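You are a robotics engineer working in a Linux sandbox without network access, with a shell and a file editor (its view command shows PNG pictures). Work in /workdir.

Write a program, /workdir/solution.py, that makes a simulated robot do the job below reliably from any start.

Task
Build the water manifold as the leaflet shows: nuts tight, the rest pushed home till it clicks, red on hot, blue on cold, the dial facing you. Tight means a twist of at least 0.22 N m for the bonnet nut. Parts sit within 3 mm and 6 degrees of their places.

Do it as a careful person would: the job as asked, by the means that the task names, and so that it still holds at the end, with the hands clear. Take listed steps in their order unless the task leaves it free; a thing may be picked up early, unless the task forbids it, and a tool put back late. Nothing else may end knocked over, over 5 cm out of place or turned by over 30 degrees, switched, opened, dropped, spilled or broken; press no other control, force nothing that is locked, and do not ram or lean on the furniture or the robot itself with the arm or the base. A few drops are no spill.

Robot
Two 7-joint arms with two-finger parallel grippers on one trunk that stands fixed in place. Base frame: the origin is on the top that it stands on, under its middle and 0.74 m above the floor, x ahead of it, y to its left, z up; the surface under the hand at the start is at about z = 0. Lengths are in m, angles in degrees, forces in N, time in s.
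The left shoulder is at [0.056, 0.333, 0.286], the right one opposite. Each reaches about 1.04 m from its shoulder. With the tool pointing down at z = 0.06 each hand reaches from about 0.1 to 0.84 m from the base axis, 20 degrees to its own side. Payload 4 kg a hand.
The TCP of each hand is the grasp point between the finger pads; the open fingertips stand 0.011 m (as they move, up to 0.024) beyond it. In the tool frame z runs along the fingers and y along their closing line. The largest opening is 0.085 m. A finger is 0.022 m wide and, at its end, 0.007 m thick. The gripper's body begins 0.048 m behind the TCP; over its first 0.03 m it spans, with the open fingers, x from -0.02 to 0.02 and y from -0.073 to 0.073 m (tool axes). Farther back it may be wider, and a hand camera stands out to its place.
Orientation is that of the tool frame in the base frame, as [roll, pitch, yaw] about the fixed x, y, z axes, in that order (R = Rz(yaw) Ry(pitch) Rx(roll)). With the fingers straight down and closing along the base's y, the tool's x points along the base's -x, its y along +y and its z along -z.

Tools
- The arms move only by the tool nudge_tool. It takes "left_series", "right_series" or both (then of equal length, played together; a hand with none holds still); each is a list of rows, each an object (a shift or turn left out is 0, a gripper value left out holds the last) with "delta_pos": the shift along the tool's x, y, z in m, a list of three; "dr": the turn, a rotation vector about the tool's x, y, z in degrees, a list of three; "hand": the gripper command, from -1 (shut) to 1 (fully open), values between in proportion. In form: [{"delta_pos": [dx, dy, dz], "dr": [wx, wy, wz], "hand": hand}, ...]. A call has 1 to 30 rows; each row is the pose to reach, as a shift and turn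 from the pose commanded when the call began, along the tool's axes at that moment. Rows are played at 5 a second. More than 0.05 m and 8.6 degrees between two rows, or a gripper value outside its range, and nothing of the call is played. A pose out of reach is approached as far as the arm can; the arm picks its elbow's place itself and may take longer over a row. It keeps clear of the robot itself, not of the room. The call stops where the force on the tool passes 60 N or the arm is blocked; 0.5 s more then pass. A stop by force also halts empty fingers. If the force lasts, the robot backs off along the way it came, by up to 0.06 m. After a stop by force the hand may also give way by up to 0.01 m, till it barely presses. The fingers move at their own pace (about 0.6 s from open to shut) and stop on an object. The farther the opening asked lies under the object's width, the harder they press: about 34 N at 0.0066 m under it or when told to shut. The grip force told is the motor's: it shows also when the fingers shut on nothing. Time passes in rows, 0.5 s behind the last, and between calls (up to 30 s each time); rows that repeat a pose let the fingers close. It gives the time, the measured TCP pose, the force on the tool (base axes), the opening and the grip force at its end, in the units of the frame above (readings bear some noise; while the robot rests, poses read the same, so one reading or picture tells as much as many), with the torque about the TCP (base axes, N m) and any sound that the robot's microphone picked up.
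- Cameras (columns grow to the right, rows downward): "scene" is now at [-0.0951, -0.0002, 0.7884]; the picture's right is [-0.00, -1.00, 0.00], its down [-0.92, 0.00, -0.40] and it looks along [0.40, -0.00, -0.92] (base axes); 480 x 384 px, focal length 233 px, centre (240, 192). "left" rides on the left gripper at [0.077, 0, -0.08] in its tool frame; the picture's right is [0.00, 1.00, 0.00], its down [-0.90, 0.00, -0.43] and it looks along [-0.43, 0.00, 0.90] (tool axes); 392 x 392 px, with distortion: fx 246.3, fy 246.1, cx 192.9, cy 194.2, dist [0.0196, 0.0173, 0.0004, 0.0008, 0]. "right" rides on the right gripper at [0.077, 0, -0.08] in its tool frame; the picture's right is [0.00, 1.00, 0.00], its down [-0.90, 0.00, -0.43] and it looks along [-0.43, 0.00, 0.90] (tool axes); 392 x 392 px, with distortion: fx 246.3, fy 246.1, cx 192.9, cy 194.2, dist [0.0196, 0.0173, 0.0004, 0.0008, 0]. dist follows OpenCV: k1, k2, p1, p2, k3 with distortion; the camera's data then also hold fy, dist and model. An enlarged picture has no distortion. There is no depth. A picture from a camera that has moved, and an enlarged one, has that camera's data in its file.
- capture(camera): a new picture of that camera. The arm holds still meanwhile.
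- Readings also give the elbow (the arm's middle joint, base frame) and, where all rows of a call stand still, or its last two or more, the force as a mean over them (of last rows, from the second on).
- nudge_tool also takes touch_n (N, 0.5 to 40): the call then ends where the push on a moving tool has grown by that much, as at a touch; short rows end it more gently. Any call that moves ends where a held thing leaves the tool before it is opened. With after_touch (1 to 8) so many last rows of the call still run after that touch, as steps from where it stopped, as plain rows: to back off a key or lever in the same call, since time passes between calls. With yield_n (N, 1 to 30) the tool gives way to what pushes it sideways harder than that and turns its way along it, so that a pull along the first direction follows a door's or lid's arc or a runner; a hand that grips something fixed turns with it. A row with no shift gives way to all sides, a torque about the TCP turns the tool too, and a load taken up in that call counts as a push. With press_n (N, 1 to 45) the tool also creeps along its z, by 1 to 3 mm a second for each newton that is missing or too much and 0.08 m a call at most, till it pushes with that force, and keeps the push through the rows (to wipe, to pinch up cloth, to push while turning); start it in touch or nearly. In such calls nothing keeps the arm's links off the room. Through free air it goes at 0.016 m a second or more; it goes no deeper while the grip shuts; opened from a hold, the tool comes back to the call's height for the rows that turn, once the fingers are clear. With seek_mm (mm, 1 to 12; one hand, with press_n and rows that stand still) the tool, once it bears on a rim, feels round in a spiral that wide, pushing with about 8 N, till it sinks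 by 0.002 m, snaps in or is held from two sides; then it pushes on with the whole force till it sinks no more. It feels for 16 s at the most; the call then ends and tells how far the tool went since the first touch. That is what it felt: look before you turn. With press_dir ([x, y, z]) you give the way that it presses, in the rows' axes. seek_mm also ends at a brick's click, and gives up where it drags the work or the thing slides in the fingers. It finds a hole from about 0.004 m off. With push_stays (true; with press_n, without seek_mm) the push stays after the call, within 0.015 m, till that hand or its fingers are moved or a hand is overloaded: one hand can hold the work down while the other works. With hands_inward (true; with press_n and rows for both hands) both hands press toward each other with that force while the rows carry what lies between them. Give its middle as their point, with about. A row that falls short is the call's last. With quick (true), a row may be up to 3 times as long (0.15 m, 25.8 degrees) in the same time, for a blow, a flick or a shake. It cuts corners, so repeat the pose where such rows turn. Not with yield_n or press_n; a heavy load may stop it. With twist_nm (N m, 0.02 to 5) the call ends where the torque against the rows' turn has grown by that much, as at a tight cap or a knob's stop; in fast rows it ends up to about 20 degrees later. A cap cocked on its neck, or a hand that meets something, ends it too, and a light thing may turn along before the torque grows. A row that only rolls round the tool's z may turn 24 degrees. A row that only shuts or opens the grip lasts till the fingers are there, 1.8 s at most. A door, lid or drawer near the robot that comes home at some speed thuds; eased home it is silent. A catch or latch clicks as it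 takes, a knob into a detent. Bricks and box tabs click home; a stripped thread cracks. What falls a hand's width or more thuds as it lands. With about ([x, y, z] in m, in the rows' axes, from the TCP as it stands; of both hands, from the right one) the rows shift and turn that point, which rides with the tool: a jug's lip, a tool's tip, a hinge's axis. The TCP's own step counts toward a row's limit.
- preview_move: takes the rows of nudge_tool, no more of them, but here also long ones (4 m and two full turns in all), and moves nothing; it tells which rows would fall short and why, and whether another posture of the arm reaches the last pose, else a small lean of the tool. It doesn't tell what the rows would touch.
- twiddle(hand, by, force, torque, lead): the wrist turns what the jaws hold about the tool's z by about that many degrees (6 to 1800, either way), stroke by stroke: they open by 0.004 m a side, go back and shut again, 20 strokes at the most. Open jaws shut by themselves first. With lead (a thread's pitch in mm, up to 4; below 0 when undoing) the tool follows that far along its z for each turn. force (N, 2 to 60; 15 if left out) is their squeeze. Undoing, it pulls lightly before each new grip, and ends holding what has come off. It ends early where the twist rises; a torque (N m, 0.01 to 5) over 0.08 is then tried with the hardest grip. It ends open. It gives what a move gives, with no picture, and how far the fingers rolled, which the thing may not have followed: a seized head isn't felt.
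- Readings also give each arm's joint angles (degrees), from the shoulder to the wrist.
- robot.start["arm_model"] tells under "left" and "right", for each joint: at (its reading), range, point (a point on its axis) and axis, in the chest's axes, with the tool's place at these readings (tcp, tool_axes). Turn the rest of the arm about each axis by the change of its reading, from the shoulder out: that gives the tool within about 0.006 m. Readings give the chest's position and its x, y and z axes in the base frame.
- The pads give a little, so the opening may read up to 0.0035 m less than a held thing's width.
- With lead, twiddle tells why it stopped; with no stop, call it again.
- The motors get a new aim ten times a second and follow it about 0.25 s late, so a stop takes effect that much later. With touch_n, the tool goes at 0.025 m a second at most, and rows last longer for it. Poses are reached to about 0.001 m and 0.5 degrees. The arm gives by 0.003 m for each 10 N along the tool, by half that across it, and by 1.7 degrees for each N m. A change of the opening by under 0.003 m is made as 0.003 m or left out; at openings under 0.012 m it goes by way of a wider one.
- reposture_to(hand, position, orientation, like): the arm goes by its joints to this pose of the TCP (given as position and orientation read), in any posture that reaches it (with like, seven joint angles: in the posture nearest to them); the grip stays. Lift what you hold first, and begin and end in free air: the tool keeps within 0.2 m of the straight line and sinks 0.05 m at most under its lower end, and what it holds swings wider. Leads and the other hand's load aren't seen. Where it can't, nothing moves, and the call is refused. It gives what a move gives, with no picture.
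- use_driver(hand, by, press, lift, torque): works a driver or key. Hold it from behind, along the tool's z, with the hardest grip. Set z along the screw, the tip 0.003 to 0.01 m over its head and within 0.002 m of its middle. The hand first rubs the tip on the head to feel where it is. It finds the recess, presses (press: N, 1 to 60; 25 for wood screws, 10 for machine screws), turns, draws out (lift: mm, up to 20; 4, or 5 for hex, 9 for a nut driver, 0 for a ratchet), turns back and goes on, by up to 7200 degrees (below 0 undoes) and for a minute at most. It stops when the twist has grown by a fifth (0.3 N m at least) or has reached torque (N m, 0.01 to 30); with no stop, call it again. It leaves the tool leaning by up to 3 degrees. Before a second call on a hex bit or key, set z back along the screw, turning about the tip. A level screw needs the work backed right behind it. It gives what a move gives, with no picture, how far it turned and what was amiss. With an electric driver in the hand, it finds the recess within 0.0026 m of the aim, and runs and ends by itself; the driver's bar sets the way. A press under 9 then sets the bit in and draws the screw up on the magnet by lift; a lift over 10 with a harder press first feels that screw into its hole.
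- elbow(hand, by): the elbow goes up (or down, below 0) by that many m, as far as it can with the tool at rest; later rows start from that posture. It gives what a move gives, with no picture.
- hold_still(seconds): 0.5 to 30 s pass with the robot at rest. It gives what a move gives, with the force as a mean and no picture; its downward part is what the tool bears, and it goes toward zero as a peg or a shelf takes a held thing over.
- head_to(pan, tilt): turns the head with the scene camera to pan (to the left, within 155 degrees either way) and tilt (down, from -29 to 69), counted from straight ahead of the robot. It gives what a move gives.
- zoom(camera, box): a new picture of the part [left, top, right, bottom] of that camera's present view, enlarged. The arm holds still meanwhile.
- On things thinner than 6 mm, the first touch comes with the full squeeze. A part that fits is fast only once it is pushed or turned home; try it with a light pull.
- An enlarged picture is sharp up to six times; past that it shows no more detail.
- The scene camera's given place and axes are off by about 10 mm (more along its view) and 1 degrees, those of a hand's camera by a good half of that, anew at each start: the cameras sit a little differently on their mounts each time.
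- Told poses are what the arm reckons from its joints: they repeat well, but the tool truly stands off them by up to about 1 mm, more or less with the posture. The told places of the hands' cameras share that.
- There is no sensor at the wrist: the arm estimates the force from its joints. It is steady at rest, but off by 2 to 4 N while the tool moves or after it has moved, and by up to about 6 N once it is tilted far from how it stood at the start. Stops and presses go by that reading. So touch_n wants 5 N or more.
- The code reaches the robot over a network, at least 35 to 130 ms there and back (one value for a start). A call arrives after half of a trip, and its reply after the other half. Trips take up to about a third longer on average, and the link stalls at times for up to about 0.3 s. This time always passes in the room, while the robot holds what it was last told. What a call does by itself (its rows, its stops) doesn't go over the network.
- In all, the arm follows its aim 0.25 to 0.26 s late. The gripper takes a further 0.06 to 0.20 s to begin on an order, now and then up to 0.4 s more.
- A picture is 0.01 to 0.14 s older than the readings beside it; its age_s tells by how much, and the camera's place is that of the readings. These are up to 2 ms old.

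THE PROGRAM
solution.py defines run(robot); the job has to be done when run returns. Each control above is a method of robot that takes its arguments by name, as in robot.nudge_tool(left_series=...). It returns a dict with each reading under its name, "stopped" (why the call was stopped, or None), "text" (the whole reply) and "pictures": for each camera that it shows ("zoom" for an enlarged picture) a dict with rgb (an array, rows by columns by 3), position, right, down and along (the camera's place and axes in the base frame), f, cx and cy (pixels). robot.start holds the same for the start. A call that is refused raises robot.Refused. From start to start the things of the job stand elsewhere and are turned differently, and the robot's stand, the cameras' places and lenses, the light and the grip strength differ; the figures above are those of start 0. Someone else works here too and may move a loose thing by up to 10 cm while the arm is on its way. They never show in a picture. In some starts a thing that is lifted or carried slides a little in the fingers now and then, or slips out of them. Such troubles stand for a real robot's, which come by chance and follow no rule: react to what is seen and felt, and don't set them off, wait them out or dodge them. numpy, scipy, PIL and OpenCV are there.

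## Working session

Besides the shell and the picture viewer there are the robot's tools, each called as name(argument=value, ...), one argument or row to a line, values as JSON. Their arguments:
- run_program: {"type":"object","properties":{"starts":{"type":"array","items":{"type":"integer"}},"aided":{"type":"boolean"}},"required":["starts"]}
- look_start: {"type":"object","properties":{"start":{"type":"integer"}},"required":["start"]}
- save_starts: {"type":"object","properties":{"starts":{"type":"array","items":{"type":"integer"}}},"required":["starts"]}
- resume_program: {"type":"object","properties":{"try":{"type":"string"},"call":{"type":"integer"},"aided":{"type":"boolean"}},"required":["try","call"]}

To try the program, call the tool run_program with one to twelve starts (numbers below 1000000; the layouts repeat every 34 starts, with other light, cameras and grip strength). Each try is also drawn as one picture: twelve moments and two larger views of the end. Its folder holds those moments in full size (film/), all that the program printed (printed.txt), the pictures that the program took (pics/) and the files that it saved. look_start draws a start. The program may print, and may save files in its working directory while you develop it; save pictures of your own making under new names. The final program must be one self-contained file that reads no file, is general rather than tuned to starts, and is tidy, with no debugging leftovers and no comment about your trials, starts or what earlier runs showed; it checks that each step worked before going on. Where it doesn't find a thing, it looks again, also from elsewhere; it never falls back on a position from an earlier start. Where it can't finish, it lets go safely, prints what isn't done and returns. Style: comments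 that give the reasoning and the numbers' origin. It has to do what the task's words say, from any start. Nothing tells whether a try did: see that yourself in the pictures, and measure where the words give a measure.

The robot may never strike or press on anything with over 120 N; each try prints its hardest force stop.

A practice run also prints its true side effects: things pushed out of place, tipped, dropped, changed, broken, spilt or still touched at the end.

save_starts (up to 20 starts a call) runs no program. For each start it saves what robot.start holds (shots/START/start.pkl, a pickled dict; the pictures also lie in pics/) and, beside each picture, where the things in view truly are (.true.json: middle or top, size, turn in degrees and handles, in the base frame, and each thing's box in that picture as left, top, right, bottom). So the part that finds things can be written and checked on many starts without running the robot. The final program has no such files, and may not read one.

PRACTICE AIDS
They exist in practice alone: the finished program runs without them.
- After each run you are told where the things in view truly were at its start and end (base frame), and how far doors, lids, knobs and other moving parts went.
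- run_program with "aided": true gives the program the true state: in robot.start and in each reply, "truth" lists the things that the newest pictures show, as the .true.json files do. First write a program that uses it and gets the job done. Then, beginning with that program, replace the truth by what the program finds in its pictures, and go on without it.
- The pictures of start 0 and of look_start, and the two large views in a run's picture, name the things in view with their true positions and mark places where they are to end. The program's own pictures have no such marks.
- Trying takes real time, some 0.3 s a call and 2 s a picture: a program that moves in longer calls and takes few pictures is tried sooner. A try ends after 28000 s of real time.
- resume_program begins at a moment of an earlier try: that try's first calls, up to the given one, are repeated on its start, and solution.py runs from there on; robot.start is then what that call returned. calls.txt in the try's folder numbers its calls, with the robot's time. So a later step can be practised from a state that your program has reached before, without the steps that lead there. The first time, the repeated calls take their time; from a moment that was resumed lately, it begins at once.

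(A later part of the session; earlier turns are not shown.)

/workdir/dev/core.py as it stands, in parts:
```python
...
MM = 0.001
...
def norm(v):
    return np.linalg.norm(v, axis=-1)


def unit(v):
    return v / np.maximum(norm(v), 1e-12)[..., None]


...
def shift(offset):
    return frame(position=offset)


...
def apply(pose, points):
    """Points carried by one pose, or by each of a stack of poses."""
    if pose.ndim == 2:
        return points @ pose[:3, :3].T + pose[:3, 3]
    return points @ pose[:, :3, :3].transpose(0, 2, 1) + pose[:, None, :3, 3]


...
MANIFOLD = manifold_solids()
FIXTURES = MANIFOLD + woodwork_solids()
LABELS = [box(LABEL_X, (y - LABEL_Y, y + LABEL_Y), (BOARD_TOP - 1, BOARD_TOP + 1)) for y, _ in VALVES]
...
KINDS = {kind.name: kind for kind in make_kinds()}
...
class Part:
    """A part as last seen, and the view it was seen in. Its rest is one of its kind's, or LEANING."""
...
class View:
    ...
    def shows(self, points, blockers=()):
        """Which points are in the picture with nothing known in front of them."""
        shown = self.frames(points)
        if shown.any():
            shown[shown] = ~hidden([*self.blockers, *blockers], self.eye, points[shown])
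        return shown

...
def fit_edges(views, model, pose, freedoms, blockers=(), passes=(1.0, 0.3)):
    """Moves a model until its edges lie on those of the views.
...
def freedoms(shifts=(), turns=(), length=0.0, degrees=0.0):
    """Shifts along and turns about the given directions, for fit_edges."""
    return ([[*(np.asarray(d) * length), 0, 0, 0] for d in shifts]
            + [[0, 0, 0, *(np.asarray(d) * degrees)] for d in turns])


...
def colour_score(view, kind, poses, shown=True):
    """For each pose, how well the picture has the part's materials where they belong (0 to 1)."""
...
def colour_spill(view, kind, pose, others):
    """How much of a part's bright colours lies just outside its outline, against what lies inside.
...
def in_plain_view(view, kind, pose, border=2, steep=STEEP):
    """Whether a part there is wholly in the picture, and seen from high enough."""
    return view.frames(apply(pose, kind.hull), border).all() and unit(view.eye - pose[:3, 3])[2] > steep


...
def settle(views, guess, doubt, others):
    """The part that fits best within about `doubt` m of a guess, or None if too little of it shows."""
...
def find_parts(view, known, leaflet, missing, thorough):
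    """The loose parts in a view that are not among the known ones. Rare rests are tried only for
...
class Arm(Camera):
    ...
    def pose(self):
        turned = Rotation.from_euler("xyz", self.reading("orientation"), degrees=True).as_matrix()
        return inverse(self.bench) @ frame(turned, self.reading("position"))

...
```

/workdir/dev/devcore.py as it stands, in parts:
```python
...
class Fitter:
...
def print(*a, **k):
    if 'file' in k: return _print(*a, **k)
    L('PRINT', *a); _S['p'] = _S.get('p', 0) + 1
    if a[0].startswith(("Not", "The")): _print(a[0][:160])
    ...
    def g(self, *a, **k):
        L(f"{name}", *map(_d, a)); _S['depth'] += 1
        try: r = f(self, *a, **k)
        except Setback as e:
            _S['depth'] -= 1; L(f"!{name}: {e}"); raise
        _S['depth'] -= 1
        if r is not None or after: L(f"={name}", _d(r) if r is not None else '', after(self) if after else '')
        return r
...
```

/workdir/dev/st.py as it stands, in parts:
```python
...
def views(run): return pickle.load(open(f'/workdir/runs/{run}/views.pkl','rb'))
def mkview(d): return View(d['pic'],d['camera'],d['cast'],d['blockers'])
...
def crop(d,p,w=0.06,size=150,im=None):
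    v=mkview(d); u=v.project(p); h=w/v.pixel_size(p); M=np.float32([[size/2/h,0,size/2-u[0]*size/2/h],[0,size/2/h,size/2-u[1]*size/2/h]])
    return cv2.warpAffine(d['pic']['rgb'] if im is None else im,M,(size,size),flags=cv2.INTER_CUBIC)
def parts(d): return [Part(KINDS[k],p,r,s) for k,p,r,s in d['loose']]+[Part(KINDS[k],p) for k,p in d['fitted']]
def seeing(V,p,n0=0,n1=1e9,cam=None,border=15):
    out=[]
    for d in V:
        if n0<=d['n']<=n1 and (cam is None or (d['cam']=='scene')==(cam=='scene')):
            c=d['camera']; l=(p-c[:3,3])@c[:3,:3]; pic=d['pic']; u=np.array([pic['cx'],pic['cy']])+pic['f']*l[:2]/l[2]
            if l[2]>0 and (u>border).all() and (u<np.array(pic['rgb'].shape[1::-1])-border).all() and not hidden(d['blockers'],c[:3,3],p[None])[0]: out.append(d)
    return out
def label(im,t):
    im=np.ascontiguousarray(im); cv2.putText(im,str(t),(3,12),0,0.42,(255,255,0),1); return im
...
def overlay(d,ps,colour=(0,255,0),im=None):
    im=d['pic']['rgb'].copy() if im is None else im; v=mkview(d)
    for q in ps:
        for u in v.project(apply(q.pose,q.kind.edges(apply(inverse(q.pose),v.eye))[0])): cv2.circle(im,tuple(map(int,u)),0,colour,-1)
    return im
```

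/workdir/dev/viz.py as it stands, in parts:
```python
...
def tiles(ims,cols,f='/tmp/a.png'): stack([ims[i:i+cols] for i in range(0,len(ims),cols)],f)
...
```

View /tmp/a.png

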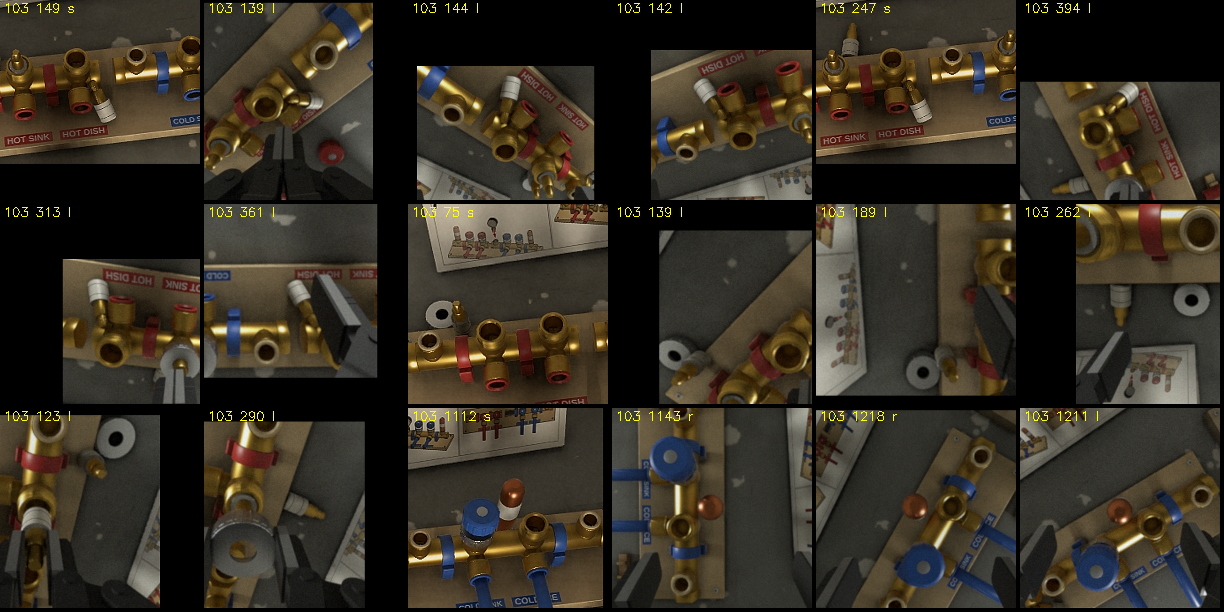

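```bash
cd /workdir && cat src/3b_finder.py
```

```text
# ------------------------------------------------------------------------------------------------
# Finding loose parts: a patch of colour or a ring suggests one, and its model then has to fit.
# ------------------------------------------------------------------------------------------------

# Larger parts come first, so that the gauge's brass neck is not taken for a cartridge.
TELLTALES = ((COPPER, ("hammer arrester", "pressure gauge")), (RED, ("red pipe stub", "red valve wheel")),
             (BLUE, ("blue pipe stub", "blue valve wheel")), (BRASS, ("valve cartridge",)))
# Parts score about 0.8 (19 in 20 of them over 0.62); stains and pieces of other parts under 0.6.
FOUND, PERHAPS, STILL_THERE = 0.62, 0.5, 0.42
STEEP = 0.5  # the sine of the lowest angle from which parts are told apart


def colour_score(view, kind, poses, shown=True):
    """For each pose, how well the picture has the part's materials where they belong (0 to 1)."""
    points, normals, materials = kind.skin
    placed = apply(poses, points)
    facing = (normals @ poses[:, :3, :3].transpose(0, 2, 1) * unit(view.eye - placed)).sum(-1)
    weight = np.maximum(facing - 0.25, 0) * shown
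    value = weight * view.material_at(view.project(placed), materials)
    groups = materials == np.setdiff1d(materials, ANY)[:, None]
    weight, value = weight @ groups.T, value @ groups.T
    worth = np.minimum(weight, 3)  # each material counts alike, unless hardly any of it shows
    return (value / np.maximum(weight, 1e-6) * worth).sum(1) / np.maximum(worth.sum(1), 1e-6)


def colour_spill(view, kind, pose, others):
    """How much of a part's bright colours lies just outside its outline, against what lies inside.
    A wrong guess that covers only a piece of some part has much of it."""
    colours = np.intersect1d(kind.skin[2], (RED, BLUE, COPPER, BRASS))
    if not len(colours):
        return 0.0
    centre, solids = apply(pose, kind.centre), moved(pose, kind.solids)
    across = np.arange(-kind.radius - 0.01, kind.radius + 0.01, 1.5 * MM)
    plane = np.stack(np.meshgrid(across, across), -1).reshape(-1, 2) @ align(Z, centre - view.eye)[:3, :2].T
    behind = view.eye + (centre + plane - view.eye) * 1.5
    blur = MM + 1.5 * view.pixel_size(centre)
    inside = hidden(solids, view.eye, behind, skin=-blur)
    halo = hidden(solids, view.eye, behind, skin=-blur - 7 * MM) & ~inside
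    halo[halo] = ~hidden(others, view.eye, behind[halo], skin=-blur)
    amount = view.material_at(view.project(behind)[:, None], colours).max(1) * view.frames(behind)
    return amount[halo].sum() / max(amount[inside].sum(), 1)


def right_face(view, pose):
    """Whether the face of a wheel that shows is the one that its pose says (0.6 to 1). The cap on its
    top is lighter than the plastic round it, by 0.3 or more; the bore in its underside is darker."""
    facing = unit(view.eye - pose[:3, 3]) @ pose[:3, 2]
    if abs(facing) < 0.4:
        return 1.0
    middle, ring = (cv2.remap(view.colours, np.float32(view.project(circle(pose, radius, 19 * (facing > 0), 12)[0]))[None],
                              None, cv2.INTER_LINEAR)[..., 0].mean() for radius in (2.5, 11))
    return 0.6 + 0.4 * float(step((middle - ring) * np.sign(facing), 0.12, 0.16))


def judge(views, kind, pose, ways, others):
    """Fits a part in the given ways, with other things' solids about. Returns its pose, a score from
    its edges and its colours in the first view, and how much of it shows."""
    view, blockers = views[0], FIXTURES + others
    pose, edges, share_seen = fit_edges(views, kind, pose, ways, blockers)
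    shown = view.shows(apply(pose, kind.skin[0]), blockers + moved(pose, kind.solids))
    colours = colour_score(view, kind, pose[None], shown)[0]
    if kind.family == "nut" and abs(pose[2, 2]) < 0.8:  # tipped up, its chrome mirrors the bench and may be any grey
        colours = 0.8 * view.material_at(view.project(apply(pose, kind.hull)), BARE).mean()
    spill = colour_spill(view, kind, pose, MANIFOLD + LABELS + others)
    face = right_face(view, pose) if kind.family == "wheel" else 1
    return pose, edges * math.sqrt(colours) * face / (1 + spill), share_seen


def in_plain_view(view, kind, pose, border=2, steep=STEEP):
    """Whether a part there is wholly in the picture, and seen from high enough."""
    return view.frames(apply(pose, kind.hull), border).all() and unit(view.eye - pose[:3, 3])[2] > steep


def has_heading(kind, pose):
    """Whether turning a resting part about the upright makes any difference."""
    return not kind.round or abs(pose[2, 2]) < 0.9


def settle(views, guess, doubt, others):
    """The part that fits best within about `doubt` m of a guess, or None if too little of it shows."""
    kind, pose = guess.kind, guess.pose
    if guess.rest == LEANING:
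        turns = pose[:3, :2 if kind.round else 3].T
        ways = freedoms((X, Y), turns, doubt, doubt / MM * 2.5) + freedoms([Z], (), doubt / 2)
    else:
        ways = freedoms((X, Y), [Z] if has_heading(kind, pose) else [], doubt, doubt / MM * 1.5)
    pose, score, share_seen = judge(views, kind, pose, ways, others)
    part = Part(kind, pose, guess.rest, score, views[0])
    # Parts that have fallen over, lean, or lie on the woodwork are rare, and need better proof.
    part.score *= 0.92 ** ((part.rest not in kind.usual) + (part.rest == LEANING) + (part.level > 0.012))
    return part if share_seen > 0.5 else None


def on_supports(view, pixel, height):
    """The points that a pixel may show, if it is this high over something to rest on, with the
    level of that. Near the edge of the board there are two answers."""
    for level in np.array((BLOCK_TOP, BOARD_TOP, CRADLE_TOP, 0)) * MM:
        point = view.at_height(pixel, level + height)
        if level == 0 or support(point) == level:
            yield point, level


def resting_guesses(view, kind, rest, material, pixel):
    """Resting parts that would show that material at a pixel: the one that suits the colours best,
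    and for a lying part the best one that points the other way."""
    spots = apply(kind.rests[rest], kind.skin[0][kind.skin[2] == material])
    yaws = np.arange(0, 360 if has_heading(kind, kind.rests[rest]) else 1, 10)
    for point, level in on_supports(view, pixel, spots[:, 2].mean()):
        resting = shift(Z * level) @ kind.rests[rest]
        trials = np.array([(*(point[:2] - x * np.array([math.cos(a), math.sin(a)])), math.degrees(a))
                           for a in np.radians(yaws) for x in np.linspace(spots[:, 0].min(), spots[:, 0].max(), 15)])

        def score(rows):
            return colour_score(view, kind, level_poses(rows) @ resting)

        scores = score(trials)
        opposed = abs(wrapped(trials[:, 2] - trials[scores.argmax(), 2])) > 90
        for k in {scores.argmax(), (scores + opposed * (kind.family != "stub")).argmax()}:
            best = trials[k] + climb(lambda t, _: score(trials[k] + t), np.array([0.006, 0.006, 8]), rounds=3, samples=40)
            if score(best[None])[0] > 0.45:
                # Colours hardly tell which way a standing gauge faces; its edges will.
                for yaw in range(0, 180 if rest == "upright" and not kind.round else 1, 20):
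                    yield Part(kind, level_poses(best[None])[0] @ turn(Z, yaw) @ resting, rest)


def leaning_guesses(view, kind, material, pixel):
    """The same for parts that lean in any way, with their lowest point on a support. The colours
    leave much open, so the best of several unlike guesses are all given."""
    chance = np.random.default_rng(0)
    turns = Rotation.random(4000, random_state=0).as_matrix()
    anchors = chance.choice(kind.skin[0][kind.skin[2] == material][:, 2:], len(turns)) * Z

    def posed(turns, anchors, pixels, level):
        offsets = (turns @ anchors[..., None])[..., 0]
        heights = level + offsets[:, 2:] - (turns[:, 2] @ kind.hull.T).min(1, keepdims=True)
        poses = np.tile(np.eye(4), (len(turns), 1, 1))
        poses[:, :3, :3], poses[:, :3, 3] = turns, view.at_height(pixels, heights) - offsets
        return poses

    for _, level in on_supports(view, pixel, 0.015):
        poses = posed(turns, anchors, pixel[None], level)
        scores = colour_score(view, kind, poses)
        for _ in range(8):
            k = scores.argmax()
            scores[norm(poses[:, :3, :3] - turns[k])[:, 2 if kind.round else 1:].max(1) < 0.6] = 0

            def varied(trials):
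                turned = Rotation.from_rotvec(trials[:, 2:], degrees=True).as_matrix() @ turns[k]
                return posed(turned, anchors[k], pixel + trials[:, :2] / view.pixel_size(poses[k, :3, 3]), level)

            best = varied(climb(lambda t, _: colour_score(view, kind, varied(t)), np.array([0.004, 0.004, 8, 8, 8]),
                                rounds=4, samples=50)[None])
            # Seen end on, a long part would fit any round spot of its colour.
            end_on = kind.radius > 0.025 and abs(unit(view.eye - best[0, :3, 3]) @ best[0, :3, 2]) > 0.85
            if colour_score(view, kind, best)[0] > 0.55 and not end_on:
                yield Part(kind, best[0])


def ring_spots(view):
    """Pixels that may show the middle of a nut. The picture is redrawn as seen from straight above
    at the height of a nut's top, one pixel a millimetre, and searched for its two rims."""
    corners = view.at_height(np.array([(0, 0), (0, 1), (1, 0), (1, 1)]) * view.size, 0.015) / MM
    low = np.maximum(corners.min(0)[:2], (BENCH_X[0], BENCH_Y[0]))
    high = np.minimum(corners.max(0)[:2], (BENCH_X[1], BENCH_Y[1]))
    if (high - low).min() < 45:
        return []
    plane = np.stack(np.meshgrid(np.arange(low[0], high[0]), np.arange(low[1], high[1]), [15]), -1)[:, :, 0] * MM
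    pixels = np.float32(view.project(plane))
    light = cv2.GaussianBlur(cv2.remap(view.colours[..., 0], pixels, None, cv2.INTER_LINEAR,
                                       borderMode=cv2.BORDER_REPLICATE), (0, 0), 0.8)
    down, across = np.gradient(light)
    slope = (across + 1j * down) ** 2  # squared, so that light on dark and dark on light count alike
    slope /= abs(slope) + 0.04 ** 2
    spot = np.add.outer(1j * np.arange(-22, 23), np.arange(-22, 23))
    response = 0
    for radius in (7.5, 18.3):
        ring = np.exp(-(abs(spot) - radius) ** 2 / 2 + 2j * np.angle(spot))
        ring /= 2 * abs(ring).sum()
        response += cv2.filter2D(slope.real, -1, ring.real) + cv2.filter2D(slope.imag, -1, ring.imag)
    peaks = (response > 0.25) & (response == cv2.dilate(response, np.ones((21, 21))))
    return pixels[peaks][np.argsort(-response[peaks])]


def knurl_spots(view, solids):
    """Pixels that may show a nut which is not flat on the bench: the middles of grey patches, about
    a nut's size, that are full of edges and are no part of the given solids."""
    pixel_size = view.pixel_size(view.at_height(view.size / 2, 0))
    stride = max(1, int(2.5 * MM / pixel_size))
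    slope = np.hypot(*np.gradient(view.colours[..., 0]))
    busy = step(slope, 0.06, 0.08) * (1 - view.materials[..., :PALE].max(-1))  # grain gives about 0.02
    busy = cv2.blur(busy, (stride, stride))[::stride, ::stride]
    pixels = np.argwhere(busy > 0.1)
    ground = view.at_height(pixels[:, ::-1] * stride, 0)
    busy[tuple(pixels[hidden(solids, view.eye, ground, skin=-2.5 * MM) | ~on_bench(ground)].T)] = 0
    busy = cv2.GaussianBlur(busy, (0, 0), 9 * MM / pixel_size / stride)
    peaks = (busy > 0.15) & (busy == cv2.dilate(busy, np.ones((11, 11))))
    return np.argwhere(peaks)[np.argsort(-busy[peaks]), ::-1] * float(stride)


def tipped_nuts(view, pixel, leans):
    """Nuts at a pixel whose axes lean by the given angles, in all directions. Only the few whose
    edges are likeliest are given."""
    nut, guesses = KINDS["bonnet nut"], []
    for lean in leans:
        tipped = turn(Y, lean) @ shift(-nut.centre)
        for point, _ in on_supports(view, pixel, -apply(tipped, nut.hull)[:, 2].min()):
            guesses += [shift(point) @ turn(Z, yaw) @ tipped for yaw in range(0, 360, 20)]
    fits = [fit_edges([view], nut, pose, freedoms((X, Y), [Z], 5 * MM, 6), FIXTURES, passes=(1,)) for pose in guesses]
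    for pose, _, _ in sorted(fits, key=lambda fit: -fit[1])[:4]:
        yield Part(nut, pose, "lying" if abs(pose[2, 2]) < 0.01 else LEANING)


def find_parts(view, known, leaflet, missing, thorough):
    """The loose parts in a view that are not among the known ones. Rare rests are tried only for
    the kinds that are missing, and leaning only in a thorough search. For those kinds, doubtful
    fits are given too. A second list has clues: (kind, place) for strong colours that nothing fits."""
    found, doubtful, clues = [], [], []

    def unexplained(pixels):
        """The pixels that show the bench, and neither the manifold nor a known part on it."""
        ground, tops = view.at_height(pixels, 0), view.at_height(pixels, CARTRIDGE_HEIGHT)
        solids = MANIFOLD + LABELS + [solid for part in known + found for solid in part.solids]
        return pixels[on_bench(ground) & (unit(view.eye - ground)[:, 2] > STEEP)
                      & ~hidden(solids, view.eye, ground, skin=-2.5 * MM) & ~hidden(leaflet, view.eye, tops)]

    def plausible(part):
        # The border shows that it isn't the end of something larger.
        supported = part.rest == LEANING or abs(support(part.centre) - part.level) < MM
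        return (supported and part.score > (PERHAPS if part.kind in missing else FOUND)
                and in_plain_view(view, part.kind, part.pose, 0.008 / part.pixel) and not part.overlaps(FIXTURES + leaflet))

    def accept(*rounds):
        """Takes the best of the guesses. Later rounds are spared once one fits beyond doubt."""
        others, parts = leaflet + [solid for part in known + found for solid in part.solids], []
        for guesses in rounds:
            fits = [settle([view], g, 3 * MM, others) for g in guesses if in_plain_view(view, g.kind, g.pose)]
            parts += [part for part in fits if part and plausible(part)]
            if any(part.score > 0.75 for part in parts):
                break
        for part in sorted(parts, key=lambda part: -part.score)[:1]:
            (found if part.score > FOUND else doubtful).append(part)

    def rest_rounds(kinds):
        return ([(kind, rest) for kind in kinds for rest in kind.usual],
                [(kind, rest) for kind in kinds if kind in missing for rest in kind.rests if rest not in kind.usual])

    pixel_size = view.pixel_size(view.at_height(view.size / 2, 0))
    stride = max(1, int(2 * MM / pixel_size))
    for material, names in TELLTALES:
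        kinds = [KINDS[name] for name in names]
        soft = cv2.GaussianBlur(view.materials[..., material], (0, 0), max(0.6, 2 * MM / pixel_size))[::stride, ::stride]
        pixels = np.argwhere(soft > 0.3)[np.argsort(-soft[soft > 0.3], kind="stable"), ::-1] * float(stride)
        for attempt in range(20):
            pixels = unexplained(pixels)
            if not len(pixels):
                break
            accept(*((guess for kind, rest in rests for guess in resting_guesses(view, kind, rest, material, pixels[0]))
                     for rests in rest_rounds(kinds)),
                   (guess for kind in kinds if thorough and attempt < 4 and kind in missing
                    for guess in leaning_guesses(view, kind, material, pixels[0])))
            place = view.at_height(pixels[:1], 0.012)
            if soft[tuple(np.rint(pixels[0, ::-1] / stride).astype(int))] > 0.8 and not hidden(leaflet, view.eye, place, -5 * MM):
                clues += [(kind, place[0]) for kind in kinds if len(unexplained(pixels[:1]))]
            pixels = pixels[norm(pixels - pixels[0]) > 15 * MM / pixel_size]
    nut = KINDS["bonnet nut"]
    for pixel in ring_spots(view)[:16]:
        if len(unexplained(pixel[None])):
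            flat = [Part(nut, shift((*point[:2], level)) @ nut.rests[rest], rest)
                    for point, level in on_supports(view, pixel, 0.015) for rest in ("upright", "inverted")]
            accept(flat[::2], flat[1::2] * (nut in missing),
                   [Part(nut, shift(Z * 0.004) @ guess.pose) for guess in flat if thorough and nut in missing])
    if nut in missing and not any(part.kind is nut for part in found):
        solids = MANIFOLD + LABELS + leaflet + view.blockers + [solid for part in known + found for solid in part.solids]
        for pixel in unexplained(knurl_spots(view, solids))[:3]:
            accept(tipped_nuts(view, pixel, [90]), tipped_nuts(view, pixel, [30, 60, 120, 150] * thorough))
    return found + [part for part in doubtful if not any(part.overlaps(sure.solids) for sure in found)], clues
```

```bash
cd /workdir && cat src/3_vision.py
```

```text
# ------------------------------------------------------------------------------------------------
# Vision: models are placed by their colours first and then laid exactly on a picture's edges.
# ------------------------------------------------------------------------------------------------

def step(values, middle, width):
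    """A soft step from 0 to 1."""
    return np.clip((values - middle) / width + 0.5, 0, 1)


def log_colour(rgb):
    """Log brightness and two log colour ratios: shade and exposure change only the first.
    The 10 that is added keeps the grain of dark pixels small."""
    red, green, blue = np.log(cv2.GaussianBlur(np.asarray(rgb, np.float32), (0, 0), 0.7) + 10).transpose(2, 0, 1)
    return np.dstack([(red + green + blue) / 3, red - green, green - blue])


def colour_cast(rgb):
    """The tint of a picture's greys: its commonest colour, since most of the room is grey."""
    colours = log_colour(rgb).reshape(-1, 3)[::7]
    ratios = colours[(colours[:, 0] > 3.9) & (colours[:, 0] < 5.4), 1:]
    cast = np.median(ratios, axis=0)
    for reach in (0.2, 0.1, 0.07):
        cast = np.median(ratios[norm(ratios - cast) <= max(reach, norm(ratios - cast).min())], axis=0)
    return cast


class View:
    """An enlarged (so undistorted) picture with its camera's pose and what may block its sight."""

    def __init__(self, picture, camera, cast, blockers):
        self.camera, self.blockers = camera, blockers
        self.f = picture["f"]
        self.middle = np.array([picture["cx"], picture["cy"]]) - 0.5  # pixel 0 is centred at 0.5
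        self.colours = log_colour(picture["rgb"]) - np.float32([0, *cast])
        self.size = np.array(self.colours.shape[1::-1])
        light, a, b = self.colours.transpose(2, 0, 1)
        strength, hue = np.hypot(a, b), np.degrees(np.arctan2(b, a))

        def tinted(centre, width, least):
            return step(strength, least, 0.2) * step(width - abs(hue - centre), 0, 10)

        grey = 1 - step(strength, 0.3, 0.2)
        usual = np.median(light[grey > 0.5]) if (grey > 0.5).any() else np.median(light)
        # Measured hues: red -4, blue -128, copper 43, brass 75, and wood 60 at a third of the strength.
        self.materials = np.dstack([
            tinted(-8, 27, 0.45), tinted(-128, 35, 0.35), tinted(39, 20, 0.45), tinted(79, 20, 0.5),
            grey * (0.4 + 0.6 * step(light, usual + 0.1, 0.3)),
            grey * (0.2 + 0.8 * step(-light, 0.35 - usual, 0.3)),
            step(strength, 0.17, 0.1) * step(-strength, -0.65, 0.2) * step(30 - abs(hue - 60), 0, 10),
            1 - step(strength, 0.17, 0.1), np.ones_like(light)]).astype(np.float32)

    @property
    def eye(self):
        return self.camera[:3, 3]

    def project(self, points, camera=None):
        camera = self.camera if camera is None else camera
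        local = (points - camera[:3, 3]) @ camera[:3, :3]
        return self.middle + self.f * local[..., :2] / np.maximum(local[..., 2:], 1e-3)

    def at_height(self, pixels, height):
        """The points that pixels show, if they are at this height."""
        rays = (pixels - self.middle) / self.f @ self.camera[:3, :2].T + self.camera[:3, 2]
        return self.eye + rays * (height - self.eye[2]) / np.minimum(rays[..., 2:], -1e-3)

    def pixel_size(self, point):
        return norm(point - self.eye) / self.f

    def frames(self, points, border=2):
        pixels = self.project(points)
        return ((pixels >= border) & (pixels < self.size - border)).all(-1)

    def shows(self, points, blockers=()):
        """Which points are in the picture with nothing known in front of them."""
        shown = self.frames(points)
        if shown.any():
            shown[shown] = ~hidden([*self.blockers, *blockers], self.eye, points[shown])
        return shown

    def material_at(self, pixels, materials):
        u, v = np.moveaxis(np.clip(np.rint(pixels), 0, self.size - 1).astype(int), -1, 0)
        return self.materials[v, u, materials]

    def edge_profiles(self, pixels, normals, materials, reach):
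        """How much of an edge of the given material there is at each step across each model point."""
        places = np.float32(pixels[:, None] + normals[:, None] * np.arange(-reach - 3, reach + 4)[:, None])
        colours = cv2.remap(self.colours, places, None, cv2.INTER_LINEAR, borderMode=cv2.BORDER_REPLICATE)
        change = norm(colours[:, 4:-2] - colours[:, 2:-4])
        member = self.material_at(places, np.where(np.isin(materials, (PALE, DARK)), ANY, materials)[:, None])
        beside = np.maximum(member[:, :-6], member[:, 6:])
        # Grain gives changes of about 0.04, and a clear edge 0.2 or more.
        return change ** 2 / (change ** 2 + 0.12 ** 2) * (0.25 + 0.75 * beside), change


def climb(score, spread, rounds=7, samples=250):
    """Maximises a score of many trial vectors at once, by sampling ever closer round the best.
    The score is also told what share of the first spread is left."""
    chance = np.random.default_rng(0)
    best, root = np.zeros(len(spread)), np.diag(spread)
    for k in range(rounds):
        trials = best + chance.standard_normal((samples * (3 if k == 0 else 1), len(spread))) @ root.T
        trials[0] = best
        ranked = trials[np.argsort(-score(trials, 0.6 ** k))[:20]]
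        best = ranked[:3].mean(0)
        scatter = (ranked - best).T @ (ranked - best) / len(ranked)
        root = np.linalg.cholesky(0.8 * scatter + 0.1 * root @ root.T + np.diag((spread * 1e-3) ** 2))
    return best


class EdgeMatch:
    """The edges of a model at one pose, and what a view shows across each of them."""

    def __init__(self, view, model, pose, blockers):
        points, tangents, materials = model.edges(apply(inverse(pose), view.eye))
        placed = apply(pose, points)
        seen = view.shows(placed, blockers)
        self.view, self.share_seen = view, seen.mean()
        self.points, self.tangents, self.materials = points[seen], tangents[seen], materials[seen]
        self.pixels = view.project(placed[seen])
        along = view.project(placed[seen] + self.tangents @ pose[:3, :3].T * 1e-4) - self.pixels
        self.normals = unit(along)[:, ::-1] * (1, -1)

    def offsets(self, pose, camera=None):
        """How far each point lies across its edge when the model is at another pose (pixels)."""
        return ((self.view.project(apply(pose, self.points), camera) - self.pixels) * self.normals).sum(1)

    def profiles(self, reach):
        return self.view.edge_profiles(self.pixels, self.normals, self.materials, reach)

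    def nearest(self, reach):
        """The offset of the likeliest edge at each point, to a fraction of a pixel, and its weight."""
        profile, change = self.profiles(reach + 1)
        left, middle, right = change[:, :-2], change[:, 1:-1], change[:, 2:]
        steps = np.arange(-reach, reach + 1)
        worth = profile[:, 1:-1] * (middle >= left) * (middle > right) * np.exp(-(steps / reach) ** 2)
        at = np.arange(len(worth)), worth.argmax(1)
        fraction = 0.5 * (right[at] - left[at]) / np.maximum(2 * middle[at] - left[at] - right[at], 1e-6)
        return steps[at[1]] + np.clip(fraction, -0.5, 0.5), profile[:, 1:-1][at] * (worth[at] > 0)


class Likeness:
    """The edges of a held part just as one picture shows them, so free of its model's errors. A slide
    along the pads moves the part up or down the picture, so only the edges across that are kept."""

    def __init__(self, view, kind, pose):
        match = EdgeMatch(view, kind, pose, ())
        offset, weight = match.nearest(3) if len(match.points) else np.zeros((2, 0))
        across = match.normals @ view.camera[:3, :2].T @ pose[:3, :3]
        points = match.points + across * (offset * view.pixel_size(apply(pose, match.points)))[:, None]
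        kept = (weight > 0.3) & (abs(match.normals[:, 1]) > 0.6)
        self.centre, self.outline = kind.centre, (points[kept], match.tangents[kept], match.materials[kept])

    def edges(self, _eye):
        return self.outline


def fit_edges(views, model, pose, freedoms, blockers=(), passes=(1.0, 0.3)):
    """Moves a model until its edges lie on those of the views.

    Each freedom is a small move (shift and turn about the model's centre, in bench axes) as large
    as the doubt in that direction. Returns the pose, the share of the visible edges that are
    confirmed, and the share of the edges that are visible.
    """
    freedoms = np.array(freedoms, float)

    def displaced(amounts):
        return about(apply(pose, model.centre), small_move(amounts @ freedoms)) @ pose

    def linearise(amounts):
        matches = [EdgeMatch(view, model, displaced(amounts), blockers) for view in views]
        matches = [m for m in matches if len(m.points) >= 8]
        nudged = [displaced(amounts + 0.01 * e) for e in np.eye(len(freedoms))]
        return matches, [np.stack([m.offsets(p) * 100 for p in nudged], 1) for m in matches]

    amounts = np.zeros(len(freedoms))
    for share in passes:  # a search over all edges together cannot lock on to single wrong ones
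        matches, slopes = linearise(amounts)
        if not matches:
            return pose, 0.0, 0.0
        slope = np.vstack(slopes)
        doubt = share * np.percentile(norm(slope), 80)
        reach = int(np.clip(2.5 * doubt, 4, 110))
        profile = np.vstack([m.profiles(reach)[0] for m in matches])
        profile -= 0.5 * profile.mean(1, keepdims=True)
        rows = np.arange(len(profile))

        def score(trials, left):
            smooth = ndimage.gaussian_filter1d(profile, max(0.8, 0.25 * doubt * left), axis=1)
            at = np.clip(np.rint(trials @ slope.T) + reach, 0, 2 * reach).astype(int)
            return smooth[rows, at].mean(1) - 0.002 * ((amounts + trials) ** 2).sum(1)

        amounts = amounts + climb(score, np.full(len(freedoms), share))
    for reach in (4, 3, 2):
        matches, slopes = linearise(amounts)
        if not matches:
            return pose, 0.0, 0.0
        slope = np.vstack(slopes)
        offset, weight = map(np.concatenate, zip(*(m.nearest(reach) for m in matches)))
        change = np.zeros(len(freedoms))
        for _ in range(4):
            trust = weight / (1 + (offset - slope @ change) ** 2)
            change = np.linalg.solve(slope.T * trust @ slope + 2 * np.eye(len(freedoms)),
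                                     slope.T @ (trust * offset) - 2 * amounts)
        amounts = amounts + change
    # An edge is confirmed within 0.6 mm, which is how well the models fit, or within a pixel.
    matches = linearise(amounts)[0]
    if not matches:
        return pose, 0.0, 0.0
    pose = displaced(amounts)
    confirmed = [m.profiles(max(1, round(0.6 * MM / m.view.pixel_size(apply(pose, model.centre)))))[0].max(1) for m in matches]
    return pose, float(np.concatenate(confirmed).mean()), max(m.share_seen for m in matches)


def freedoms(shifts=(), turns=(), length=0.0, degrees=0.0):
    """Shifts along and turns about the given directions, for fit_edges."""
    return ([[*(np.asarray(d) * length), 0, 0, 0] for d in shifts]
            + [[0, 0, 0, *(np.asarray(d) * degrees)] for d in turns])


def level_poses(trials):
    """Poses from rows of x, y and a turn about z."""
    cos, sin = np.cos(np.radians(trials[:, 2])), np.sin(np.radians(trials[:, 2]))
    poses = np.tile(np.eye(4), (len(trials), 1, 1))
    poses[:, 0, 0], poses[:, 0, 1], poses[:, 1, 0], poses[:, 1, 1] = cos, -sin, sin, cos
    poses[:, :2, 3] = trials[:, :2]
    return poses


def match_bench_colours(view, guesses, spread):
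    """The level pose of the fixtures, near one of the guesses, that suits the colours best."""
    points, materials = BENCH_MODEL.patches

    def score(trials, blur):
        soft = cv2.GaussianBlur(view.materials, (0, 0), max(0.5, blur / view.pixel_size(where)))
        total = []
        for chunk in np.array_split(trials, 1 + len(trials) // 3000):
            pixels = np.rint(view.project(apply(level_poses(chunk), points))).astype(int)
            inside = ((pixels >= 0) & (pixels < view.size)).all(-1)
            u, v = np.moveaxis(np.clip(pixels, 0, view.size - 1), -1, 0)
            total.append(np.where(inside, soft[v, u, materials], 0.15).mean(1))
        return np.concatenate(total)

    where = np.append(guesses[:, :2].mean(0), 0)
    results = []
    for guess in guesses[np.argsort(-score(guesses, 0.6 * spread[0]))[:4]]:
        best = guess + climb(lambda t, left: score(guess + t, 0.5 * spread[0] * left), np.array(spread))
        results.append((score(best[None], 0)[0], level_poses(best[None])[0]))
    return max(results, key=lambda r: r[0])


def match_leaflet(view):
    """How clearly the leaflet shows, and its pose. Its foot and lower sides are bright inside and
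    darker outside, where the bench is."""
    rim = np.array([(0, y, 0) for y in range(-200, 201, 14)]
                   + [(0, side * LEAFLET_HALF, z) for side in (1, -1) for z in range(10, 131, 8)]) * MM
    inward = np.where(rim[:, 2:] > 0, -np.sign(rim * Y), Z) * 4 * MM
    light = np.ascontiguousarray(view.colours[..., 0])

    def score(trials):
        poses = level_poses(trials) @ LEAFLET_LEAN
        inside, outside = (cv2.remap(light, np.float32(view.project(apply(poses, points))), None, cv2.INTER_LINEAR,
                                     borderMode=cv2.BORDER_REPLICATE) for points in (rim + inward, rim - inward))
        return np.clip(inside - outside, -0.5, 0.5).mean(1)

    guesses = np.array(list(itertools.product(np.arange(0.06, 0.28, 0.005), np.arange(-0.2, 0.2, 0.005),
                                              np.arange(-12, 13, 1.5))))
    best = guesses[np.concatenate([score(chunk) for chunk in np.array_split(guesses, 8)]).argmax()]
    best = (best + climb(lambda trials, _: score(best + trials), np.array([0.004, 0.004, 1])))[None]
    return score(best)[0], level_poses(best)[0]
```

```bash
cd /workdir && dev/py <<'E'
V=views('030_start103'); devcore.L=lambda *a:0
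def dbg(p,n0,n1,kind,mx=6):
    ims=[]
    for d in seeing(V['views'],p,n0,n1):
        if d['tag'] not in('survey','look_closer'): continue
        v=mkview(d); known=parts(d)
        fp,cl=find_parts(v,known,d['leaflet'],[KINDS[kind]],d['cam']!='scene')
        print(d['n'],d['cam'],d['tag'],[D_(x) for x in fp],[D_(c[1]) for c in cl], 'known near',[D_(x) for x in known if norm(x.centre-p)<0.06])
        ims.append(label(crop(d,p,0.08,200,overlay(d,known+fp)),d['n']))
        if len(ims)>=mx: break
    return ims
ims=dbg(np.array([0.055,0.16,0.03]),72,260,'valve cartridge')
ims+=dbg(np.array([0.0346,-0.1133,0.066]),1106,1400,'hammer arrester')
tiles(ims,6)
E
```

```text
75 scene survey ['<valve cartridge upright [ 58.4619 170.3604  26.    ] s0.72>'] ['[ -84.0774 -200.5142   12.    ]', '[ -84.0774 -200.5142   12.    ]'] known near ['<bonnet nut upright [ 71.4407 191.6911   7.5   ] s0.90>']
76 scene survey ['<valve cartridge upright [ 58.5689 170.4546  26.    ] s0.72>'] [] known near ['<bonnet nut upright [ 71.4407 191.6911   7.5   ] s0.90>']
149 scene survey ['<valve cartridge lying [-29.6014  41.7639  28.    ] s0.69>', '<valve cartridge upright [ 58.3679 170.3871  26.    ] s0.72>'] [] known near ['<bonnet nut upright [ 71.4407 191.6911   7.5   ] s0.90>']
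151 scene survey ['<valve cartridge upright [ 58.7322 170.4898  26.    ] s0.71>'] [] known near ['<bonnet nut upright [ 71.4407 191.6911   7.5   ] s0.90>']
189 left look_closer ['<valve cartridge upright [ 48.1789 167.7027  44.    ] s0.60>', '<valve cartridge upright [ 48.1527 167.7065  44.    ] s0.59>'] ['[ 39.8339 187.039   12.    ]', '[ 34.8306 200.9391  12.    ]'] known near ['<bonnet nut upright [ 71.4407 191.6911   7.5   ] s0.90>']
231 scene survey ['<valve cartridge upright [ 58.0947 170.375   26.    ] s0.67>', '<bonnet nut upright [-16.9533 360.165   26.5   ] s0.79>'] [] known near ['<bonnet nut upright [ 70.9787 192.5557   7.5   ] s0.94>']
1112 scene survey ['<hammer arrester upright [  35.0725 -113.1466   66.    ] s0.63>'] ['[  99.5689 -141.675    12.    ]', '[  99.5689 -141.675    12.    ]', '[  80.5373 -130.1583   12.    ]', '[  80.5373 -130.1583   12.    ]', '[  44.3888 -119.6397   12.    ]', '[  44.3888 -119.6397   12.    ]', '[-10.737   42.8268  12.    ]'] known near ['<bonnet nut leaning [ -0.1296 -67.9     82.3   ] s1.00>']
1113 scene survey [] [] known near ['<hammer arrester upright [  35.0725 -113.1466   66.    ] s0.63>', '<bonnet nut leaning [ -0.1296 -67.9     82.3   ] s1.00>']
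1120 right look_closer [] [] known near ['<hammer arrester upright [  34.7935 -112.9881   66.    ] s0.63>', '<bonnet nut leaning [ -0.1296 -67.9     82.3   ] s1.00>']
1124 scene survey ['<hammer arrester upright [  35.0169 -113.0862   66.    ] s0.63>'] ['[  99.5974 -141.7202   12.    ]', '[  99.5974 -141.7202   12.    ]', '[  80.5658 -130.2012   12.    ]', '[  80.5658 -130.2012   12.    ]', '[  44.4165 -119.6785   12.    ]', '[  44.4165 -119.6785   12.    ]', '[-10.6955  42.7972  12.    ]'] known near ['<bonnet nut leaning [ -0.1296 -67.9     82.3   ] s1.00>']
1125 scene survey ['<hammer arrester upright [  34.8828 -112.9764   66.    ] s0.64>'] ['[  99.5836 -141.8849   12.    ]', '[  99.5836 -141.8849   12.    ]', '[  82.3757 -129.8718   12.    ]', '[  82.3757 -129.8718   12.    ]', '[  43.5811 -118.911    12.    ]', '[  43.5811 -118.911    12.    ]'] known near ['<bonnet nut leaning [ -0.1296 -67.9     82.3   ] s1.00>']
1133 left look_closer [] ['[  38.0819 -115.1363   12.    ]', '[  38.0819 -115.1363   12.    ]', '[  49.6022 -106.0001   12.    ]', '[  49.6022 -106.0001   12.    ]', '[ 37.2254 -96.545   12.    ]', '[ 37.2254 -96.545   12.    ]'] known near ['<bonnet nut leaning [ -0.1296 -67.9     82.3   ] s1.00>']
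```

View /tmp/a.png

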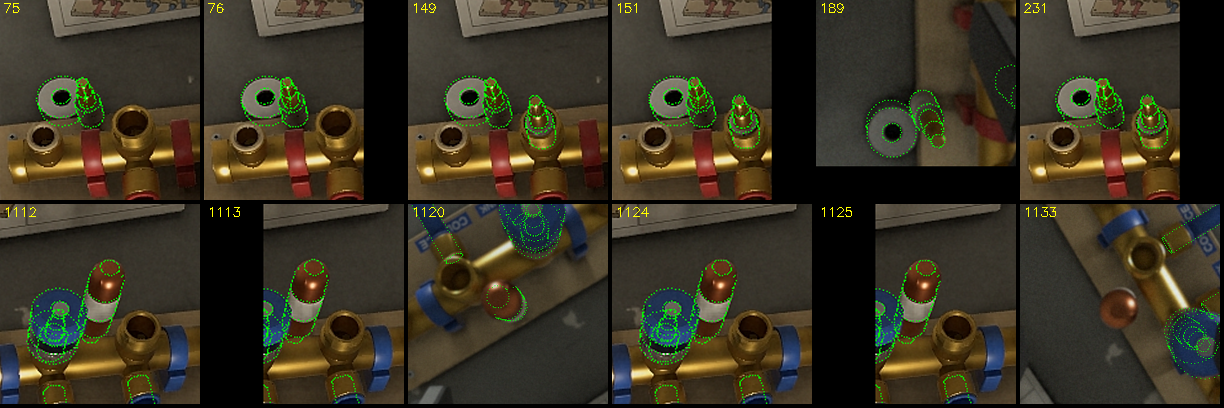

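```bash
cd /workdir && awk '$1>=1106 && $1<=1135' runs/030_start103/log.txt | cut -c1-170 | head -50; dev/py <<'E'
V=views('030_start103'); devcore.L=lambda *a:0
k=KINDS['hammer arrester']; p=np.array([0.0346,-0.1133,0.066])
ims=[]
for d in seeing(V['views'],p,1106,1400):
    v=mkview(d); g=Part(k,shift((0.0346,-0.1133,0.018))@k.rests['upright'],'upright')
    if not in_plain_view(v,k,g.pose,steep=0.25): continue
    others=d['leaflet']+[s for q in parts(d) if norm(q.centre-p)>0.02 for s in q.solids]
    f=settle([v],g,3*MM,others)
    if f is None: print(d['n'],None); continue
    _,e,sh=fit_edges([v],k,f.pose,freedoms((X,Y),[],0.0001),FIXTURES+others)
    shown=v.shows(apply(f.pose,k.skin[0]),FIXTURES+others+f.solids)
    print(d['n'],d['tag'],D_(f),f'edges {e:.2f} col {colour_score(v,k,f.pose[None],shown)[0]:.2f} spill {colour_spill(v,k,f.pose,MANIFOLD+LABELS+others):.2f} steep {unit(v.eye-p)[2]:.2f}', [D_(q) for q in parts(d) if q.kind is k and norm(q.centre-p)<0.03])
    ims.append(label(crop(d,p+Z*0.02,0.08,200,overlay(d,[f])),d['n']))
tiles(ims[:12],6)
E
```

```text
1106   3496  2500          DROP hammer arrester [  39.7 -112.2  169. ]
1107   3498  2500          . nudge l n5  p[  21.5 -143.7  186.9] gap 34.8 f[3.  0.7 0.1] heard: thud
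1108   3500  2501          . nudge l n2  p[  21.5 -143.7  186.8] gap 0.0 f[3.1 0.6 0.1]
1108   3500  2501        !travel: stress drop
1108   3500  2501      !carry: stress drop
1108   3500  2501    !offer: stress drop
1108   3500  2501  !put_in: stress drop
1108   3500  2501  PRINT Setback: stress drop.
1108   3500  2501  PRINT Setback: a hammer arrester slipped out of the fingers.
1108   3500  2501  take_stock (hammer arrester)
1108   3500  2501    survey
1108   3500  2501      travel left [[  35.2  434.3 1151. ] z[0.85, -0.0, 0.53]] arr(7,)
1112   3506  2504      . view scene survey
1113   3506  2513      . view scene survey
1114   3506  2516      . view scene survey
1115   3506  2519      . view scene survey
1116   3506  2522      . view scene survey
1117   3506  2523      . view scene survey
1117   3506  2523    =survey  missing ['red valve wheel']
1117   3506  2523    look_closer
1117   3506  2524      travel right [[  97.8 -112.3  178.4] z[-0.37, 0.21, -0.91]] arr(7,) arr(0, 3)
1120   3534  2530      . view right look_closer
1120   3534  2542    =look_closer  missing ['red valve wheel', 'hammer arrester']
1120   3534  2542    survey
1120   3534  2542      travel right [[  34.1 -224.3 1150.7] z[0.85, -0.0, 0.53]] arr(7,)
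1124   3552  2549      . view scene survey
1125   3552  2559      . view scene survey
1126   3552  2564      . view scene survey
1127   3552  2569      . view scene survey
1128   3552  2571      . view scene survey
1129   3552  2573      . view scene survey
1129   3552  2573    =survey  missing ['red valve wheel', 'hammer arrester']
1129   3552  2573    look_closer
1129   3552  2574      travel left [[  38.4 -101.3  171.6] z[-0.21, -0.37, -0.91]] arr(7,) arr(0, 3)
1132   3578  2576      . nudge l n2  p[  38.3 -101.5  171.7] gap 84.8 f[ 0.7  1.2 -1.9]
1133   3578  2577      . view left look_closer
1133   3578  2586    =look_closer  missing ['red valve wheel', 'hammer arrester']
1133   3578  2586    look_closer
1133   3578  2586      travel left [[  35.2  434.3 1151. ] z[0.85, -0.0, 0.53]] arr(7,)
1135   3594  2591      travel right [[  59.4 -125.7  175.5] z[0.0, 0.0, -1.0]] arr(7,) arr(0, 3)
1112 survey <hammer arrester upright [  35.0781 -113.1505   66.    ] s0.64> edges 0.78 col 0.92 spill 0.00 steep 0.82 []
1113 survey <hammer arrester upright [  34.8151 -112.9958   66.    ] s0.64> edges 0.78 col 0.95 spill 0.00 steep 0.82 ['<hammer arrester upright [  35.0725 -113.1466   66.    ] s0.63>']
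1120 look_closer <hammer arrester upright [  33.0006 -114.6301   66.    ] s0.00> edges 0.71 col 0.00 spill 0.00 steep 0.99 ['<hammer arrester upright [  34.7935 -112.9881   66.    ] s0.63>']
1124 survey <hammer arrester upright [  34.8971 -113.0615   66.    ] s0.63> edges 0.78 col 0.92 spill 0.00 steep 0.82 []
1125 survey <hammer arrester upright [  34.9261 -112.9766   66.    ] s0.65> edges 0.79 col 0.95 spill 0.00 steep 0.82 []
1133 look_closer <hammer arrester upright [  36.3562 -113.0729   66.    ] s0.00> edges 0.74 col 0.00 spill 0.00 steep 1.00 []
1139 look_closer <hammer arrester upright [  39.4761 -115.9582   66.    ] s0.58> edges 0.68 col 1.00 spill 0.00 steep 0.97 []
1141 look_closer <hammer arrester upright [  34.4903 -112.678    66.    ] s0.44> edges 0.56 col 0.88 spill 0.00 steep 0.86 []
1143 look_closer <hammer arrester upright [  34.4186 -113.446    66.    ] s0.00> edges 0.57 col 0.00 spill 0.00 steep 1.00 []
1149 look_closer <hammer arrester upright [  36.3877 -109.8302   66.    ] s0.00> edges 0.76 col 0.00 spill 0.00 steep 0.98 []
1151 look_closer <hammer arrester upright [  36.692  -114.0375   66.    ] s0.00> edges 0.73 col 0.00 spill 0.00 steep 1.00 []
1197 survey <hammer arrester upright [  34.8137 -113.0105   66.    ] s0.65> edges 0.79 col 0.95 spill 0.00 steep 0.82 []
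1200 survey <hammer arrester upright [  34.9992 -113.1388   66.    ] s0.63> edges 0.78 col 0.92 spill 0.00 steep 0.82 []
1203 look_closer <hammer arrester upright [  34.3707 -113.7627   66.    ] s0.57> edges 0.71 col 0.93 spill 0.00 steep 0.72 []
1211 look_closer <hammer arrester upright [  34.0933 -112.3508   66.    ] s0.00> edges 0.72 col 0.00 spill 0.00 steep 1.00 []
1216 look_closer <hammer arrester upright [  28.7806 -110.9055   66.    ] s0.51> edges 0.62 col 0.94 spill 0.00 steep 0.96 []
1218 look_closer <hammer arrester upright [  35.3029 -113.1205   66.    ] s0.00> edges 0.57 col 0.00 spill 0.00 steep 1.00 []
1278 survey <hammer arrester upright [  34.8015 -112.9698   66.    ] s0.64> edges 0.78 col 0.95 spill 0.00 steep 0.82 []
1279 survey <hammer arrester upright [  34.7064 -112.9421   66.    ] s0.62> edges 0.77 col 0.90 spill 0.00 steep 0.82 []
1356 survey <hammer arrester upright [  34.8571 -112.9538   66.    ] s0.65> edges 0.78 col 0.95 spill 0.00 steep 0.82 []
1357 survey <hammer arrester upright [  34.837  -113.0218   66.    ] s0.63> edges 0.78 col 0.92 spill 0.00 steep 0.82 []
1377 survey <hammer arrester upright [  34.9288 -113.0411   66.    ] s0.65> edges 0.78 col 0.95 spill 0.00 steep 0.82 []
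1379 survey <hammer arrester upright [  34.8008 -113.1051   66.    ] s0.64> edges 0.77 col 0.95 spill 0.00 steep 0.82 []
```

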